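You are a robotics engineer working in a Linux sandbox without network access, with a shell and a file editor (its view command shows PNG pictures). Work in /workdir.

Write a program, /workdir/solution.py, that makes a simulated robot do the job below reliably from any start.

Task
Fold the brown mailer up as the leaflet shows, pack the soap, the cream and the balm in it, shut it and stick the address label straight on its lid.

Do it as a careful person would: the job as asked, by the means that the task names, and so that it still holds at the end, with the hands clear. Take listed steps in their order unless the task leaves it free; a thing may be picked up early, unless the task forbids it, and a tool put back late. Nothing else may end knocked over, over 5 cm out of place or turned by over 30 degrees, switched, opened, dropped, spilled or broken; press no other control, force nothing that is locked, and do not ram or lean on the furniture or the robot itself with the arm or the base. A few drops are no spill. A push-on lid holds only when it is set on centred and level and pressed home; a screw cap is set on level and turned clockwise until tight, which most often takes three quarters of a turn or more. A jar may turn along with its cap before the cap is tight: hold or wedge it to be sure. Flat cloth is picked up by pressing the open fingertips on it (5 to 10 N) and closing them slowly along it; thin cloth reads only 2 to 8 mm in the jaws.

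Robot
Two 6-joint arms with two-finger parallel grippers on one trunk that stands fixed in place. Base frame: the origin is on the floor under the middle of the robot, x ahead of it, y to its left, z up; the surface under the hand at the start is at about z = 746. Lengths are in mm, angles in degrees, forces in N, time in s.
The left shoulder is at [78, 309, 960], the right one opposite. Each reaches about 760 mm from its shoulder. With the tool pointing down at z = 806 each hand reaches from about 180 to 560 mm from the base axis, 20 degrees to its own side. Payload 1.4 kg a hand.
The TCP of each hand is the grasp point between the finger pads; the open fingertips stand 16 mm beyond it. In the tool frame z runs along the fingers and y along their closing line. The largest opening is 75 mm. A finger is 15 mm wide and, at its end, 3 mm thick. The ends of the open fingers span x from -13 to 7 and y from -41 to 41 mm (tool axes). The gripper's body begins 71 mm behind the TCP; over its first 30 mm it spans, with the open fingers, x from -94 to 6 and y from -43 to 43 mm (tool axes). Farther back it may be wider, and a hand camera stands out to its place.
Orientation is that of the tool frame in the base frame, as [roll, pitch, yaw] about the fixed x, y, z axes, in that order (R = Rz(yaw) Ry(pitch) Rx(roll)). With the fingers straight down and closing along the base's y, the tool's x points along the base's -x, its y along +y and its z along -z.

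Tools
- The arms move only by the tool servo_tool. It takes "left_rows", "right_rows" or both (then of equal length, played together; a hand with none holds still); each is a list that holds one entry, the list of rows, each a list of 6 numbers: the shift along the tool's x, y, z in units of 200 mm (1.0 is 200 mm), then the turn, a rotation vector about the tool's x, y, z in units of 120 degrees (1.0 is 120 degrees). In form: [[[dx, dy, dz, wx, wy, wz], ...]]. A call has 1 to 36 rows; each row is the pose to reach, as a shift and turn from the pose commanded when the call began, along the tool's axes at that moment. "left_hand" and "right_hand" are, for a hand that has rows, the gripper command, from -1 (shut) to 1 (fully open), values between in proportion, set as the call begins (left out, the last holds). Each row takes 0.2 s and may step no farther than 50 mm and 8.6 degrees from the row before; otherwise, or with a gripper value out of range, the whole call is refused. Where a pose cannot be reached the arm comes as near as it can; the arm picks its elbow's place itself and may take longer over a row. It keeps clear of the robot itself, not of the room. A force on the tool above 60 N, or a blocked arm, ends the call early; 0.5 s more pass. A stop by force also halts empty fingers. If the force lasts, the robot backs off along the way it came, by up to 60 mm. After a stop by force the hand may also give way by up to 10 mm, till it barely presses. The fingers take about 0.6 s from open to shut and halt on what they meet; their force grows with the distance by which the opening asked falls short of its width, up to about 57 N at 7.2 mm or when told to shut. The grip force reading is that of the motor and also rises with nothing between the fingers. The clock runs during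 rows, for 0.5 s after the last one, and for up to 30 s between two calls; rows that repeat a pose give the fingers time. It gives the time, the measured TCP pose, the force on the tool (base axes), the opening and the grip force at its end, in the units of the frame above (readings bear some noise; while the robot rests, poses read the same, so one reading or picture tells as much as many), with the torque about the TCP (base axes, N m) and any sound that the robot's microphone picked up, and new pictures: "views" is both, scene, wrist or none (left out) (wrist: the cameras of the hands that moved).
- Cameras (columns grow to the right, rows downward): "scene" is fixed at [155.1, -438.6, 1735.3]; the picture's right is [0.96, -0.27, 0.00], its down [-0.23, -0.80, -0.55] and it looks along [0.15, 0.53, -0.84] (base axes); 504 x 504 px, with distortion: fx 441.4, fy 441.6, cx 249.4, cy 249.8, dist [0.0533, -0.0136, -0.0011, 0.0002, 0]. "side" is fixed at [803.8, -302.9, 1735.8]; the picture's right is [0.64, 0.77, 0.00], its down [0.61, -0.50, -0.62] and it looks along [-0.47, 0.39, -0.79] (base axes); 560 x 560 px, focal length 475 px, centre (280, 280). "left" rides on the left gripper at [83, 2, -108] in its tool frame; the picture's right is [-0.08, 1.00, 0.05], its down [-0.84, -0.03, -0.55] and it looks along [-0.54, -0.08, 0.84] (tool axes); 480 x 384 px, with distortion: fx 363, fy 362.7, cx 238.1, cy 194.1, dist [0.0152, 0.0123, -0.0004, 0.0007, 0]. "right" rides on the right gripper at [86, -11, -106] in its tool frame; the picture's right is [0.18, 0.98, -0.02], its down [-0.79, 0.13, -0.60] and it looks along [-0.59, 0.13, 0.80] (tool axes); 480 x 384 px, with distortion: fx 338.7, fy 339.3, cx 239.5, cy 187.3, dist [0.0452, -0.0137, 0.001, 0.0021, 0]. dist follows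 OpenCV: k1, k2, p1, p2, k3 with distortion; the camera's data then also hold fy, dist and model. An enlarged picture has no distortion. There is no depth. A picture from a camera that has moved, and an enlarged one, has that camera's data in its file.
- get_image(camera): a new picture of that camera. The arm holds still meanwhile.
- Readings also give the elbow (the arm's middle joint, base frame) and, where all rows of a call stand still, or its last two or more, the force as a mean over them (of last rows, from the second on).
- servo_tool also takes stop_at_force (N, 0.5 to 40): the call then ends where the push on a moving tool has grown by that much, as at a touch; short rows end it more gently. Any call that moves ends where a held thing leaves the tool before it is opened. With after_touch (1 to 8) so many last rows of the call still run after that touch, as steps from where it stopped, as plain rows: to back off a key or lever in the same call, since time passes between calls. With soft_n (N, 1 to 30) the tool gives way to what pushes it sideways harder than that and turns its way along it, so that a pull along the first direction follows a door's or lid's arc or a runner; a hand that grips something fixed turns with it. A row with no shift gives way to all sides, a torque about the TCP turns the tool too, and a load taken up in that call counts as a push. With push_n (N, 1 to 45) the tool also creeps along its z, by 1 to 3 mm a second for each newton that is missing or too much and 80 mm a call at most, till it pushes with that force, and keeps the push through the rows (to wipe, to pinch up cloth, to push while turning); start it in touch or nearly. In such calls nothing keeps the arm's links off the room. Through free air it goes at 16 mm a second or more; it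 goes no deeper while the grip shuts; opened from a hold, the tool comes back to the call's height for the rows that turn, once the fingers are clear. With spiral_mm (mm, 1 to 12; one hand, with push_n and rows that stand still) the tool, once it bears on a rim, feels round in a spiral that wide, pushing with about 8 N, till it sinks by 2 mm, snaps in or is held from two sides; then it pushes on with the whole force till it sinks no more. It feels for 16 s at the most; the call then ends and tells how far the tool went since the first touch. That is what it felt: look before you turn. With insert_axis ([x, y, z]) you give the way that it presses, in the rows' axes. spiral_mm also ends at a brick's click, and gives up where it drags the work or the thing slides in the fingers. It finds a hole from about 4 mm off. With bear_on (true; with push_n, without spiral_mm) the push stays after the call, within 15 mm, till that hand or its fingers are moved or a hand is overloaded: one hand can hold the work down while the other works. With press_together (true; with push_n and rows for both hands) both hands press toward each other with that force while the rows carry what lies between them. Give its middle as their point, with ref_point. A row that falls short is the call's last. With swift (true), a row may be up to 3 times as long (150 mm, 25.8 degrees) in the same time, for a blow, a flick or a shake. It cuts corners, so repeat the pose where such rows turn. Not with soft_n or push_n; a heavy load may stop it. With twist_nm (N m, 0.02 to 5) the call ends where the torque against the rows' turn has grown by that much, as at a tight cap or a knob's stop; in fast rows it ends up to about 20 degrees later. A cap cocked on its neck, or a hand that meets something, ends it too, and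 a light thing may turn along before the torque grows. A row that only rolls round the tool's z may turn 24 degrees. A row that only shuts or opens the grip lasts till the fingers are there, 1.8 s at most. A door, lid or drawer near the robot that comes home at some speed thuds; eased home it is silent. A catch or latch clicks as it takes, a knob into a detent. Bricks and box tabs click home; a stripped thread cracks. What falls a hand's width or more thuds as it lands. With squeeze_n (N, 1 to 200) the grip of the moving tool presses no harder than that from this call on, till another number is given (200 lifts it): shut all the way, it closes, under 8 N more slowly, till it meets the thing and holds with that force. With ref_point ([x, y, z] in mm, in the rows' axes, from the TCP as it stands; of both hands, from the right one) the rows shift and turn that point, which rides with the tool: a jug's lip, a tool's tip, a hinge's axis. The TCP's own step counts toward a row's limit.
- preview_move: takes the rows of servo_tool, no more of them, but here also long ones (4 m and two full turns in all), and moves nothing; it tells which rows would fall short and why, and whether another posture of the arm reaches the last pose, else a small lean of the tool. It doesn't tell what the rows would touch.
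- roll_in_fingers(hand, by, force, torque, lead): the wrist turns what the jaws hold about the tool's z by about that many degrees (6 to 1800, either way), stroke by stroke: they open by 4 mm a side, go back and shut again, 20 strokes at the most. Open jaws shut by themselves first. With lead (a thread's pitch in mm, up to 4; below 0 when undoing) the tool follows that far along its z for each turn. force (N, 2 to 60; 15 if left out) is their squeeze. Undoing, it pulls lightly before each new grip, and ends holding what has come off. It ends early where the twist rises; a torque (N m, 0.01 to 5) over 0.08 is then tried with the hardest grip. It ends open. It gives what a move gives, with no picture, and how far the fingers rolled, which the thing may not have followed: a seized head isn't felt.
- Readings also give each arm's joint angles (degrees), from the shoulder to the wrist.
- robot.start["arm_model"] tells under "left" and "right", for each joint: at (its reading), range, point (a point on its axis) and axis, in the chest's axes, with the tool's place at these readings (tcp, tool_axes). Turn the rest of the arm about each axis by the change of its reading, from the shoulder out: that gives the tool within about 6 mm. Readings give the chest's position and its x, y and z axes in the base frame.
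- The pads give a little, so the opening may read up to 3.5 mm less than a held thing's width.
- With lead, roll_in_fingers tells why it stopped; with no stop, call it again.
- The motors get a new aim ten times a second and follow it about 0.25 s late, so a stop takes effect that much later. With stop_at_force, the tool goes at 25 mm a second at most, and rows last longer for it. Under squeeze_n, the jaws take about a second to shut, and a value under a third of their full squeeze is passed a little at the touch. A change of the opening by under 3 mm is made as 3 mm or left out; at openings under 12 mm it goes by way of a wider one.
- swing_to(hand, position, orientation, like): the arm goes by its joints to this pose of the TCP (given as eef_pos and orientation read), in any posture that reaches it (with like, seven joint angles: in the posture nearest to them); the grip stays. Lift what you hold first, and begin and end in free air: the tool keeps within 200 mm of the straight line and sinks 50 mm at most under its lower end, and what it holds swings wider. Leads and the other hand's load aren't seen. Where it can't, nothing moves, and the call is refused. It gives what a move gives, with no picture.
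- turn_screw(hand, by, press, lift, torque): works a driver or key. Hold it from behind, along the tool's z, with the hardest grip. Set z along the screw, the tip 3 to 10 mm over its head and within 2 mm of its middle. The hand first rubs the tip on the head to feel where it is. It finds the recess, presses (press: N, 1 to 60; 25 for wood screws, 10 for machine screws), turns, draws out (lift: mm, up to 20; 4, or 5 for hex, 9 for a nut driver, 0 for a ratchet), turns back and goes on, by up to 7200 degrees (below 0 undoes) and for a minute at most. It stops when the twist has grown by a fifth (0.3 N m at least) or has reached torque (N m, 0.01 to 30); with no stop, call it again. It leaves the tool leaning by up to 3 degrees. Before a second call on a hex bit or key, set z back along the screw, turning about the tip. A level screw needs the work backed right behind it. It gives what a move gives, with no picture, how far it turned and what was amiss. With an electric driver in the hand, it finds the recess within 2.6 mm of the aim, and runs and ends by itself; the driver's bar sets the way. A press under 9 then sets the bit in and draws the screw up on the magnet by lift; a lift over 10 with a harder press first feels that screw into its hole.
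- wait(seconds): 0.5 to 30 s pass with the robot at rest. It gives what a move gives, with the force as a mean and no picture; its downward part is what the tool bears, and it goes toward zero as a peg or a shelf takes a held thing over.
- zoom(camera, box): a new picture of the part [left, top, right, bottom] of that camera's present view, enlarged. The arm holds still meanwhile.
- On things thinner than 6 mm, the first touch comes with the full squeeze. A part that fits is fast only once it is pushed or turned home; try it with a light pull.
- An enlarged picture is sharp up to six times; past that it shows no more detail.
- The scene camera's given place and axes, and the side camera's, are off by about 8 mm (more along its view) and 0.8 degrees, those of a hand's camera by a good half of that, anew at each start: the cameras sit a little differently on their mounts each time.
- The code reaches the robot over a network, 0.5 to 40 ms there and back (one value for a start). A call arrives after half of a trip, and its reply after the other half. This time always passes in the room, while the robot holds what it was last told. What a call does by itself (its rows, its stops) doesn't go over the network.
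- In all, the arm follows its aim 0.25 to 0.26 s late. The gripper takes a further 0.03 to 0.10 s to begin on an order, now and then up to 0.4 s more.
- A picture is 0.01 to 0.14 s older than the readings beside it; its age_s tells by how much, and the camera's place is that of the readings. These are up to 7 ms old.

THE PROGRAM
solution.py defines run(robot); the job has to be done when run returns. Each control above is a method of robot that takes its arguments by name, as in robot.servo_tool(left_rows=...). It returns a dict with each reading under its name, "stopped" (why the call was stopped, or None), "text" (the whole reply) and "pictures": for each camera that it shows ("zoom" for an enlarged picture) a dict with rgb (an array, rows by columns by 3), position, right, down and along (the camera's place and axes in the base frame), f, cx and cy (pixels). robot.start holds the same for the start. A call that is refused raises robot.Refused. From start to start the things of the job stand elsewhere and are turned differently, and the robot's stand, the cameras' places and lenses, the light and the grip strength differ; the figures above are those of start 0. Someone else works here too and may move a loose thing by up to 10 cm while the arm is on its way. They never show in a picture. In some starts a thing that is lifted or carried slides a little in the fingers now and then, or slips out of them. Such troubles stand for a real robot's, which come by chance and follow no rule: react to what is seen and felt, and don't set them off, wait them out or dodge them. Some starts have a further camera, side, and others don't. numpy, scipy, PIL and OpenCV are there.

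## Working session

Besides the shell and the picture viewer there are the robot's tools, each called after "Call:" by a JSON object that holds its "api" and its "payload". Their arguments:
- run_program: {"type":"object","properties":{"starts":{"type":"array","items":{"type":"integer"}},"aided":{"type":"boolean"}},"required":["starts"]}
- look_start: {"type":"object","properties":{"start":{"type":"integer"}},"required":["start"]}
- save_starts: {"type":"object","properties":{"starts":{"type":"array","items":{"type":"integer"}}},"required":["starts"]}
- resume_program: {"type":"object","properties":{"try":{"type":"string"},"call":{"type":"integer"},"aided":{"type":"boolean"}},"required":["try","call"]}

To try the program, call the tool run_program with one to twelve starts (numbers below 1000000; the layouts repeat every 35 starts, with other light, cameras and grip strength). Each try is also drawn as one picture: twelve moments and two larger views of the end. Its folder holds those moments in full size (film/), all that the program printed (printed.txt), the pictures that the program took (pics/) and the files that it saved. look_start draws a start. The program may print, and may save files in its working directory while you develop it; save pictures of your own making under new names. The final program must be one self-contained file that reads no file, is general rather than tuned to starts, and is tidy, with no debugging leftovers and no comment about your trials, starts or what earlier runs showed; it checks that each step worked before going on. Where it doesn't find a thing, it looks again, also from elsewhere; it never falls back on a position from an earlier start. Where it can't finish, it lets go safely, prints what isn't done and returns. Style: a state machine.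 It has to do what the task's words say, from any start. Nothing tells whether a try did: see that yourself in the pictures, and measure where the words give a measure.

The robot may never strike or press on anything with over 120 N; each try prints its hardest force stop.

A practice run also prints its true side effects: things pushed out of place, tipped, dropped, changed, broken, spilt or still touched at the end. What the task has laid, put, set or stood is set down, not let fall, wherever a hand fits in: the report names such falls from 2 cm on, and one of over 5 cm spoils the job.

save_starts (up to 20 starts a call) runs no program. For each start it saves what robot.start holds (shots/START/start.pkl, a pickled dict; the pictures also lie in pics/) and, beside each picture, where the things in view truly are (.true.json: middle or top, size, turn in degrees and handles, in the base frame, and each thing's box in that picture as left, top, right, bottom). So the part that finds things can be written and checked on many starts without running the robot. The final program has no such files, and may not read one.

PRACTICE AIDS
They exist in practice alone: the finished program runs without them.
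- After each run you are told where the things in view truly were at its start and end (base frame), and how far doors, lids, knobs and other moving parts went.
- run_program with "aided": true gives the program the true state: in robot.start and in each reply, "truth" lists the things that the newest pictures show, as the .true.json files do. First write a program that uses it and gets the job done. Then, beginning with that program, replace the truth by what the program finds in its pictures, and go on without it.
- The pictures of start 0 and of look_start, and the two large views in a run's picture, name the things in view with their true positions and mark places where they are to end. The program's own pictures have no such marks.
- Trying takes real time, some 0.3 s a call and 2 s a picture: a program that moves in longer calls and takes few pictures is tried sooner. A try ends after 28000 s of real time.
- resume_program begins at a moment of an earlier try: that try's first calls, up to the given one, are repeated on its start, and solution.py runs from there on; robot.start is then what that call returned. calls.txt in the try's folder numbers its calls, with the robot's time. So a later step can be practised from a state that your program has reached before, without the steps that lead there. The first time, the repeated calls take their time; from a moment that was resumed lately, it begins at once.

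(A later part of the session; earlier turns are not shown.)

```bash
cd /workdir && cat src/i_sides.py; tools/nn 098_start230 'CHECKPOINT flap left' 75 170 | grep -v "plan \|guide" | head -64
```

```text
from h_walls import *  # DEV


# ---------------------------------------------------------------- the double side walls

def on_flap(outer, roll, along):
    """How far out from the side crease, and how high, a point on the inner wall's outer face is."""
    return (polar(TOP_AT - WIDTH, outer) + polar(INNER_AT - TOP_AT, outer + roll / 2) + polar(along, outer + roll)
            + polar(MID, outer + roll - 90) + (0, MID))


class SideFolder(WallFolder):

    def take_front(self, hand, shapes=()):
        """Grip the front wall from above. That squares it, and the box then goes with this hand."""
        if self.holds.get(hand) == "front":
            return
        self.release(hand)
        self.make_way(hand)
        s, opening = SIGN[hand], 44
        upright = self.shape({"front": 90})

        def at(way, lean, v):
            return fork(self.rim("front", (-DEPTH - HEIGHT, s * v), 180, upright), way, THICK, 90, lean, depth=28)

        options = [(w, b, v) for w in (1, -1) for b in range(-40, 41, 10) for v in (24, 40, 56)]
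        centres, radii, _ = body_spheres(self.arms[hand], [at(*o) for o in options], 0)
        across = (radii - s * apply(inv(self.place), centres)[..., 1]).max(1)
        pose = at(*self.choose(hand, list(zip(across / 80, options)),
                               [(at, {**upright, **a}, opening) for a in shapes or [{}]], False, ["front"]))
        self.go(hand, shifted(pose, 45 * EZ), opening, [pose])
        self.rig.grip(hand, 0)
        st(self, "took", hand)  # TRACE
        self.holds[hand] = "front"
        if not 1 < self.arms[hand].opening < 5:
            raise Failure("the front wall is not in the fingers")
        self.rig.press(hand, -12 * EZ)
        slip = gap(self.place, self.arms[hand].pose)[:3] - gap(self.place, pose)[:3]
        self.angles, self.grasp = upright, shifted(inv(self.place) @ pose, slip * EY)
        self.follow(hand)

    def take_side(self, hand):
        """Grip a finished side wall from above, near its front end."""
        if self.holds.get(hand) == "side":
            return
        self.make_way(hand)
        s = SIGN[hand]
        crease = self.rim("bottom", (-12, s * WIDTH), s * 90)

        def at(lean):
            return fork(crease, s, 9.7, 0, -s * lean, MID, 42)

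        pose = at(*self.choose(hand, [(abs(b - 48) / 50, (b,)) for b in range(20, 57, 4)], [(at, self.angles, 36)],
                               skip=[n for n in PANELS if n.startswith(hand) and "wing" not in n]))
        self.go(hand, shifted(pose, 36 * EZ), 36, [pose])
        self.rig.grip(hand, 0)
        st(self, "took", hand)  # TRACE
        self.holds[hand] = "side"
        if not 6 < self.arms[hand].opening < 12:
            raise Failure("the side wall is not in the fingers")
        self.grasp = inv(self.place) @ pose
        self.rig.press(hand, -6 * EZ)

    def follow(self, hand):
        """The box stands where the hand that grips it has got to."""
        pose = self.arms[hand].pose
        turn = placed(0, 0, heading_of(pose @ inv(self.grasp)))
        self.place = shifted(turn, (pose[:3, 3] - apply(turn, self.grasp[:3, 3])) * vec(1, 1, 0))

    def carry(self, hand, place):
        """Slide the held box to another place."""
        self.make_way(hand)
        self.shove(hand, [place @ self.grasp] * 2, [np.zeros(3), -8 * EZ], 50)
        self.follow(hand)

    def heel(self, hand, rise):
        """Roll the held box so that its flap on the far side from this hand leaves the table."""
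        foot = EAR_END if self.angles[hand + " back ear"] < 45 else WIDTH
        pose = self.place @ hinge(SIGN[hand] * foot * EY, -SIGN[hand] * EX, math.degrees(rise / (foot + INNER_END))) @ self.grasp
        self.shove(hand, [pose, pose], [np.zeros(3), -12 * EZ * (rise == 0)], 40)
        if rise == 0:
            self.follow(hand)

    def raise_flap(self, hand):
        """Carry the side flap up by its edge until the outer wall stands and the inner wall leans in."""
        s, opening = SIGN[hand], 30
        crease = self.rim("bottom", (-2, s * WIDTH), s * 90)
        length = INNER_END - INNER_AT

        def at(lean, outer, roll):
            tilt = np.interp(outer, (10, 90), (40, 25))
            tip = on_flap(outer, roll, length) - polar(15, max(outer + roll, 90 - tilt))
            return fork(crease, s, opening, tilt, -s * lean * min(1, outer / 60), tip[0], max(tip[1], 4))

        steps = ((10, 8), (25, 12), (45, 16), (65, 22), (82, 32), (92, 50), (94, 75))
        lean, = self.choose(hand, [(b / 200, (b,)) for b in range(0, 41, 5)],
                            [(lambda b, k=k: at(b, *k), self.angles, opening) for k in steps[2::2]])
        self.go(hand, fork(crease, s, 50, 40, 0, 180, 75), 50)
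        edge = on_flap(self.angles[hand + " outer"], self.angles[hand + " top"] + self.angles[hand + " inner"], length)
        self.heel(other(hand), max(72 - edge[1], 1))
        st(self, "heeled", other(hand))  # TRACE
        self.rig.line(hand, [fork(crease, s, 50, 40, 0, *tip) for tip in ((150, 56), (108, 38))], 50)
        self.heel(other(hand), 0)
        crease = self.rim("bottom", (-2, s * WIDTH), s * 90)
        st(self, "under", hand)  # TRACE
        self.shove(hand, [at(lean, *k) for k in steps[1:]], [crease[:3, :3] @ vec(0, *polar(1, sum(k) + 90)) for k in steps[1:]],
                   60, opening)
        st(self, "flap up", hand)  # TRACE
        self.rig.call("wait", seconds=5)
        self.rig.line(hand, [at(lean, *k) for k in ((85, 55), (65, 40), (45, 28), (32, 22))], 80)
        st(self, "flap eased", hand)  # TRACE
        self.angles.update({hand + " outer": 36, hand + " top": 33, hand + " inner": 3})

    def roll_flap(self, hand):
        """One finger rolls the inner wall over the ears, the other backs the outer wall; then they pinch."""
        s, wide = SIGN[hand], 62
        crease = self.rim("bottom", (28, s * WIDTH), s * 90)
        outer, roll = self.angles[hand + " outer"], self.angles[hand + " top"] + self.angles[hand + " inner"]

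        def over(lean, outer, roll, tilt, off=0.0):
            tip = on_flap(outer, roll, 38) + polar(off + 1, outer + roll - 90) + polar(wide, -tilt)
            less = np.interp(outer + roll, (80, 200), (lean - 22, 0))
            return shifted(fork(crease, s, wide, tilt, s * (less - lean), *tip), -1.2 * less * self.place[:3, 0])

        def astride(lean, opening, height, tilt):
            return fork(crease, s, opening, tilt, -s * lean, MID, height)

        steep = np.clip(112 - outer - roll, 20, 50)
        steps = [(outer, roll, steep, 10), ((outer + 85) / 2, roll + 8, steep)]
        steps += [k for k in ((86, 55, 22), (92, 80, 20)) if k[1] > roll + 8] + [(92, 108, 15)]
        lean, = self.choose(hand, [(b / 50, (b,)) for b in (44, 48)],
                            [(lambda b: over(b, *steps[0]), self.angles, wide),
                             (lambda b: over(b, *steps[-1]), self.angles, wide),
                             (lambda b: astride(b, 12, 25, 0), self.angles, 30)],
                            skip=[n for n in PANELS if n.startswith(hand) and "wing" not in n])
        if roll < 90:
            self.go(hand, over(lean, *steps[0]), wide)
            self.shove(hand, [over(lean, *k) for k in steps[1:]],
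                       [crease[:3, :3] @ vec(0, *polar(1 + k[1] / 40, k[0] + k[1] + 90)) for k in steps[1:]], 45)
        else:
            # A flap that has been rolled before is lifted by its outer wall, or its edge would come down on the ears.
            first, *arc = [fork(crease, s, 75, 96 - a, -s * lean * a / 90, *(polar(56, a) + (MID, 0)))
                           for a in np.linspace(outer - 14, 90, 5)]
            self.go(hand, backed(first, 25), 75, [first, *arc], 40)
            self.rig.line(hand, [astride(lean, 60, 56, 8)] * 2, grip=60)
        st(self, "over", hand)  # TRACE
        self.holds[hand] = "side"
        for opening, height, tilt in ((52, 38, 6), (36, 30, 2), (20, 24, 0)):
            self.shove(hand, [astride(lean, opening, height, tilt)] * 2, [-1.5 * EZ] * 2, 50, opening)
        self.angles.update({f"{hand} {part}": 90.0 for part in ("outer", "top", "inner", "front ear", "back ear")})
        arm, palm = self.arms[hand], 66 - 79 * math.cos(math.radians(lean)) + 6.5 * math.sin(math.radians(lean))
        for attempt in range(9):
            self.rig.play({hand: [astride(lean, 9, palm + 8, 0)] * 5}, {hand: 0}, squeeze_n=200)
            st(self, "shut", hand)  # TRACE
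            if arm.opening < 6:
                raise Failure(f"the {hand} wall is not in the fingers")
            if arm.opening > 9.4:
                # The tabs scrape on the bottom: rolling the shut hand outward lifts the inner wall.
                self.rig.line(hand, [astride(lean, 14, palm + 12, 9)] * 3)
                st(self, "sheared", hand)  # TRACE
                if arm.opening < 11.5 + 0.3 * attempt:
                    self.rig.line(hand, [astride(lean, 9, palm + 8, 0)] * 3)
                    st(self, "shut", hand)  # TRACE
            if arm.opening < 9.8 + 0.3 * attempt and self.rig.heard.count("click") < 2:
                # The tabs stand on the bottom: with a slack grip the palm presses them into their slots.
                self.rig.grip(hand, 0, squeeze_n=9)
                self.shove(hand, [astride(lean, 9, palm + k, 0) for k in (0, 0, 0, 0, 9, 9, 9)],
                           [-min(12 + 2 * attempt, 24) * k * EZ for k in (1, 1, 1, 1, 0, 0, 0)], 30)
                st(self, "press", hand)  # TRACE
            if self.rig.heard.count("click") > 1:
                break
            self.rig.grip(hand, 26, squeeze_n=200)
        if "click" not in self.rig.heard:
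            self.angles.update({f"{hand} outer": 80, f"{hand} top": 75, f"{hand} inner": 55})
            raise Failure(f"the tabs of the {hand} wall did not click home")
        self.rig.play({hand: [astride(lean, 9, palm + 4, 0)] * 3}, {hand: 0}, {hand: [-6 * EZ]}, squeeze_n=200)
        self.rig.heard = ""
        self.walls.append(hand)
        self.angles.update(front=89.5, back=89.5)
        self.follow(other(hand))
        self.grasp = inv(self.place) @ arm.pose
221 == flap left box[409, 53, 758] yaw17
226 took r at [-57.3 -39.9 40.2] err [-0.8 2.1 -0.1] F [-0.6 -0.3 0.8] w 2.2 Rfront ear=-6 box[407, 55, 758] yaw16 front=91
231 look [0.1 2.7 -0.5] 88%/3 front 91(73) RfrontE -5(10) 2s
233 heeled r at [-54.3 -52. 51.7] err [2.7 -1.9 -1.1] F [0.4 -0.4 0.1] w 2.2 Router=4 box[412, 52, 773] yaw17 tilt7 front=88
235 under l at [-4.1 191.4 53.7] err [-1.6 1. -0.6] F [0.3 0.2 1.4] w 49.9 Linner=6 Louter=8 Ltop=20 Router=1 box[409, 52, 758] yaw16 front=90
236 flap up l at [-2.4 32.8 85.5] err [-0.1 2.2 -0.9] F [-0.6 1. 2.3] w 29.9 Linner=16 Louter=91 Ltop=68 box[409, 52, 757] yaw16
238 flap eased l at [-3.7 172.1 85.2] err [-1.4 -1. 0.1] F [-3.3 -3.5 0.2] w 29.9 Linner=4 Louter=36 Ltop=33
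243 look [1.4 -0.4 0.] 88%/3 UNSOUND Louter 40(79) Ltop 35(30) 6s
243 == roll left 
245 lid l at [58.2 70.8 119.8] err [-2.5 0.8 -0.9] F [3.3 1.7 -0.2] w 0.0 back=89 box[409, 52, 758] yaw16
247 lid l at [87.6 70.1 118.4] err [-0.6 0.1 0.] F [-3.1 -1.1 0.5] w 0.0 box[409, 52, 757] yaw16
253 look [1.9 0.5 -0.] 84%/3 back 88(99) 2s
255 over l at [20.1 86.5 43.6] err [-7.7 2.6 -6.3] F [-2.1 0.7 7.2] w 62.1 Lfront ear=106 Linner=91 Llid wing=52 Louter=91 Ltop=37 Rfront ear=-4 back=67 box[414, 67, 758]
259 shut l at [36.3 75.7 40.7] err [8.4 -19.6 14.4] F [-1.4 -2.6 3.3] w 37.0 Lback ear=89 Lfront ear=95 Linner=111 Louter=89 Ltop=26 box[422, 67, 758] yaw4 front=84
260 sheared l at [34.1 79.5 42.4] err [6.2 -13.4 11.1] F [0.1 -2.8 1.9] w 34.4 box[420, 70, 758] yaw5
262 shut l at [36.5 78.5 41.5] err [8.6 -16.8 15.2] F [-4.7 3.2 5.8] w 31.2 Linner=113 Ltop=28 box[423, 68, 757] yaw4
263 sheared l at [35.5 80.8 43.2] err [7.6 -12.1 11.8] F [0.2 -3. 1.] w 30.7 box[422, 69, 757] yaw5
265 shut l at [36.5 78.8 42.3] err [8.6 -16.5 16.1] F [-6.1 5.2 7.9] w 28.5 Ltop=31 box[424, 68, 757] yaw5
266 sheared l at [36.4 80.2 44.1] err [8.5 -12.7 12.8] F [1.2 -2.8 0.7] w 29.0 
268 shut l at [36.7 79.8 43.1] err [8.8 -15.5 16.9] F [-5.7 4.8 8.] w 26.1 Ltop=32 box[425, 68, 757] yaw4
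269 sheared l at [36.8 80.3 44.8] err [8.9 -12.6 13.5] F [0.7 -2.8 1.6] w 27.5 Ltop=30 back=68
271 shut l at [39.2 78.4 44.2] err [11.3 -16.9 18.] F [-5.8 4.5 8.1] w 25.4 Ltop=32 box[427, 66, 757] yaw4
272 sheared l at [38.1 80.3 46.] err [10.2 -12.6 14.6] F [0.8 -3.1 1.4] w 26.6 Lfront ear=93 Ltop=30 box[426, 67, 758] yaw4
274 shut l at [40.2 78.3 45.1] err [12.2 -17. 18.9] F [-6. 5.5 8.] w 24.5 Ltop=33 box[428, 66, 757] yaw4
275 sheared l at [38. 81.3 46.9] err [10.1 -11.6 15.6] F [0. -2.3 2.5] w 25.6 Ltop=31 box[426, 68, 758] yaw4
277 shut l at [40.8 79.4 46.6] err [12.9 -15.9 20.4] F [-5.8 5.6 9.] w 23.8 Ltop=32 back=70 box[428, 66, 757] yaw4
278 sheared l at [40.9 80.2 48.5] err [13. -12.7 17.1] F [1.1 -2.3 2.1] w 24.3 Ltop=30 box[428, 67, 757] yaw4
280 shut l at [42.3 79.9 49.] err [14.3 -15.4 22.8] F [-6.6 5.1 10.7] w 21.9 Ltop=33 box[429, 66, 757] yaw4
281 sheared l at [42.6 80.2 50.6] err [14.7 -12.7 19.2] F [-0.2 -2.7 4.6] w 22.6 Ltop=30 box[428, 66, 757] yaw4
283 shut l at [44.1 80.3 50.1] err [16.2 -15. 23.8] F [-6.4 4.2 10.9] w 20.0 Linner=115 Ltop=34 box[429, 66, 758] yaw4
284 sheared l at [44.3 80.6 52.] err [16.4 -12.3 20.7] F [2.1 -1.6 1.5] w 21.0 Ltop=31 back=72 box[429, 66, 757] yaw4
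285 FAILURE the tabs of the left wall did not click home ['state_roll', 'roll_flap']
299 == roll left Lback ear=85 Linner=68 Louter=51 Ltop=38 box[410, 74, 757] yaw7
303 look [6.1 2. 0.3] 86%/3 back 72(95) Louter 51(17) Ltop 36(22) Linner 70(22) LfrontE 85(3) LbackE 84(9) Lwing 52(28) RfrontE -12(29) WRONG LfrontE 85/92 5s
306 took r at [-58.1 -38. 42.8] err [-1.6 0. -0.3] F [-1.8 -1.5 0.9] w 2.6 Rback ear=-11 Rfront ear=-12 box[408, 74, 758] yaw7 front=91 lid=7
311 look [-0.1 -0.3 -0.2] 85%/3 front 91(61) WRONG LfrontE 87/92 2s
313 lid l at [63.2 70.5 119.5] err [0.4 0.5 -0.9] F [3.6 0.5 0.3] w 0.0 Linner=75 Llid wing=39 Ltop=40 back=86 box[408, 74, 758] yaw7 tilt1
315 lid l at [100.7 69.5 112.3] err [-1.4 -0.5 -1.] F [-3.9 -0.9 0.5] w 0.0 box[408, 74, 757] yaw7
319 look [0.1 0.6 -0.1] 82%/3 back 86(98) Lwing 39(17) 2s
319 q[28 22 137 -16 114 24] margin 38 plate 65 table 36 mate 52 left wing -15 boxes [38, 509, 293, 356, 336, 374, 207, 324, 180]
319 FAILURE the left hand has no room for its move ['state_roll', 'roll_flap', 'choose']
328 == roll left 
332 look [-0.1 -0.3 0.] 82%/3 Ltop 47(70) Linner 69(54) LfrontE 93(1) Rtop -12(22) Rinner 15(28) WRONG Rtop -12/1 5s
334 took r at [-58.1 -39.2 41.6] err [-1.6 -1.2 -1.4] F [0.5 -0.2 1.2] w 2.6 box[407, 74, 758] yaw7
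339 look [0.5 0.3 -0.5] 83%/3 Rtop -7(23) Rinner 20(20) 1s
339 q[28 22 137 -17 113 24] margin 38 plate 64 table 36 mate 52 left wing -14 boxes [38, 509, 294, 356, 337, 374, 207, 324, 180]
339 FAILURE the left hand has no room for its move ['state_roll', 'roll_flap', 'choose']
348 == roll left box[407, 75, 757] yaw7
352 look [0.2 0. 0.1] 83%/3 Ltop 39(16) Linner 77(8) Rinner 11(23) WRONG LbackE 80/85 5s
355 took r at [-58.8 -39. 41.1] err [-2.3 -1. -1.9] F [-0.6 -0.6 0.3] w 2.6 box[405, 74, 758] yaw6
360 look [1.6 -0.3 -0.5] 83%/3 2s
360 q[28 22 137 -17 113 24] margin 38 plate 63 table 36 mate 52 left wing -13 boxes [38, 510, 295, 356, 337, 374, 207, 324, 180]
360 FAILURE the left hand has no room for its move ['state_roll', 'roll_flap', 'choose']
369 == roll left box[403, 73, 757] yaw6
373 look [-2.6 -1.4 -0.7] 83%/3 Ltop 47(60) Linner 67(51) 6s
375 took r at [-56.3 -38.2 41.6] err [0.2 -0.2 -1.4] F [1.5 0.6 0.9] w 2.6 Linner=73 back=84 box[404, 73, 758] yaw5
380 look [1.5 0.2 -0.3] 84%/3 2s
380 q[29 22 141 -25 115 23] margin 34 plate 60 table 33 mate 52 left wing -12 boxes [38, 508, 303, 351, 332, 378, 209, 327, 182]
380 FAILURE the left hand has no room for its move ['state_roll', 'roll_flap', 'choose']
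389 == roll left box[403, 73, 757] yaw5
393 look [0.1 -0. 0.1] 84%/3 Ltop 35(13) Linner 78(10) LfrontE 88(2) 6s
396 took r at [-58.2 -38.4 42.5] err [-1.7 -0.4 -0.5] F [-1.2 -1.1 0.6] w 2.6 box[403, 73, 758] yaw5
401 look [1.5 -0.1 -0.3] 83%/3 2s
401 q[29 22 141 -25 115 22] margin 34 plate 59 table 33 mate 51 left wing -11 boxes [38, 508, 303, 351, 332, 379, 210, 327, 182]
```

```bash
cd /workdir
grep -E "^\[(2(4[3-9]|5[0-5])) " runs/098_start230/notes.txt | cut -c1-230; grep -E "back=|lid=" runs/098_start230/notes.txt | head -12 | grep -oE "^\[[0-9]+|(back|lid)=\S+" | tr '\n' ' '; python3 tools/calls.py 098_start230 247 258 left | cut -c1-200; python3 - <<'E'
import pickle
L=pickle.load(open('/workdir/runs/098_start230/log.pkl','rb'))
for e in L:
    if 247<=e['n']<=257 and e['reply'].get('truth'):
        print(e['n'],e['tool'],[(t['name'][13:].replace('left ','L'),round(t['now'])) for t in e['reply']['truth'] if 'now' in t and 'mailer' in t['name'] and 'right' not in t['name']])
E
```

```text
[243 457s] look [ 1.4 -0.4  0. ] 88%/3 UNSOUND Louter 40(79) Ltop 35(30)   6s
[243 457s] == CHECKPOINT roll left TRUE 
[243 457s] plan left ['65/44/-144', '65/44/-144'] [0.  0.3]
[245 467s] lid l at [ 58.2  70.8 119.8] err [-2.5  0.8 -0.9] F [ 3.3  1.7 -0.2] w 0.00 TRUE back=89 box[409, 52, 758] yaw16 tilt0
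[247 470s] lid l at [ 87.6  70.1 118.4] err [-0.6  0.1  0. ] F [-3.1 -1.1  0.5] w 0.00 TRUE box[409, 52, 757] yaw16 tilt0
[253 477s] look [ 1.9  0.5 -0. ] 84%/3  back 88(99)   2s
[253 477s] choose left (48,) [0.  0.8 0.7]
[255 485s] over l at [20.1 86.5 43.6] err [-7.7  2.6 -6.3] F [-2.1  0.7  7.2] w 62.10 TRUE Lfront ear=106 Linner=91 Llid wing=52 Louter=91 Ltop=37 Rfront ear=-4 back=67 box[414, 67, 758] yaw5 tilt0 front=86
[157 back=103 lid=2 [161 back=53 lid=1 [170 back=139 lid=10 [171 back=141 lid=15 [172 back=143 lid=23 [173 back=146 [175 back=148 lid=20 [177 lid=18 [180 lid=17 [182 back=90 lid=9 [207 back=79 [245 back=89 247 servo l at [ 88  70 118] goal [ 88  70 118] w 0.0 g 46 F [-3 -1  0] 65/44/-144   
248 servo l at [-51 415 206] goal [-52 412 207] w 0.0 g 45 F [1 0 2] -170/8/-159 box[409, 53, 757] yaw16 tilt0  
249 servo l at [-51 414 206] goal [-52 412 207] w 0.0 g 45 F [0 1 1] -170/8/-159 box[404, 72, 758] yaw7 tilt0 front=87  
250 servo l at [-49 151 196] goal [-48 150 197] w 0.0 g 46 F [-1  0  0] 69/33/165 box[404, 72, 757] yaw7 tilt0  
254 servo l at [ 27 214  64] goal [ 28 214  64] w 61.9 g 0 F [0 1 3] 115/41/178 Louter=40  
255 servo l at [ 34 102  44] goal [41 99 50] w 62.1 g 0 F [-2  1  7] 157/48/177 Lfront ear=106 Linner=91 Llid wing=52 Louter=91 Ltop=37 Rfront ear=-4 back=67 box[414, 67, 758] yaw5 tilt0  
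256 servo l at [39 87 42] goal [40 89 41] w 52.0 g 0 F [-2  1  2] 165/49/174 Lback ear=92 Lfront ear=98  
257 servo l at [43 89 40] goal [41 97 31] w 37.8 g 23 F [-5  4  8] 167/49/173 Lback ear=89 Lfront ear=96 Linner=108 Louter=89 Ltop=30 box[418, 67, 758] yaw5 tilt0 front=85  
258 servo l at [48 89 40] goal [ 42 104  24] w 36.8 g 52 F [-5  2 10] 167/51/172 Linner=110 Ltop=28 box[422, 67, 758] yaw4 tilt0  
247 servo_tool [('front wall', 90), ('Llid wing', 5), ('lid', 8), ('Lback ear', 95), ('tuck flap', 0), ('back wall', 89), ('Linner wall', 4)]
248 servo_tool [('front wall', 90), ('back wall', 89), ('lid', 8), ('Lfront ear', 98)]
249 servo_tool [('front wall', 87), ('back wall', 88), ('lid', 8), ('Lfront ear', 98)]
250 servo_tool [('front wall', 87), ('back wall', 88), ('lid', 8), ('Lfront ear', 98), ('Linner wall', 4)]
251 get_image [('front wall', 87), ('back wall', 88), ('lid', 8), ('Lfront ear', 98), ('Linner wall', 4)]
252 zoom [('front wall', 87), ('back wall', 88), ('lid', 8), ('Lfront ear', 98), ('Linner wall', 4)]
253 zoom [('front wall', 87), ('back wall', 88), ('lid', 8), ('Lfront ear', 98), ('Linner wall', 4)]
254 servo_tool [('Linner wall', 4), ('front wall', 87), ('Lwall top', 33), ('Louter wall', 40), ('Llid wing', 5), ('Lfront ear', 98), ('Lback ear', 95), ('back wall', 88)]
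255 servo_tool [('Lwall top', 37), ('Louter wall', 91), ('Linner wall', 91), ('Lfront ear', 106), ('Lback ear', 95), ('front wall', 86), ('Llid wing', 52), ('back wall', 67)]
256 servo_tool [('Linner wall', 91), ('Lwall top', 37), ('Louter wall', 90), ('Lfront ear', 98), ('Lback ear', 92), ('front wall', 86), ('Llid wing', 52), ('back wall', 67)]
257 servo_tool [('Linner wall', 108), ('Louter wall', 89), ('Lwall top', 30), ('Lfront ear', 96), ('Lback ear', 89), ('front wall', 85), ('Llid wing', 52), ('back wall', 67)]
```

```bash
cd /workdir && wc -l src/*.py
```

```text
   164 src/a_kin.py
   313 src/b_card.py
   267 src/b_fit.py
   357 src/c_rig.py
   144 src/d_plan.py
   193 src/e_survey.py
   244 src/f_moves.py
   320 src/g_sight.py
   214 src/h_walls.py
   181 src/i_sides.py
    96 src/j_pack.py
   237 src/k_lid.py
   138 src/m_label.py
   345 src/n_job.py
   156 src/z_dev.py
  3369 total
```

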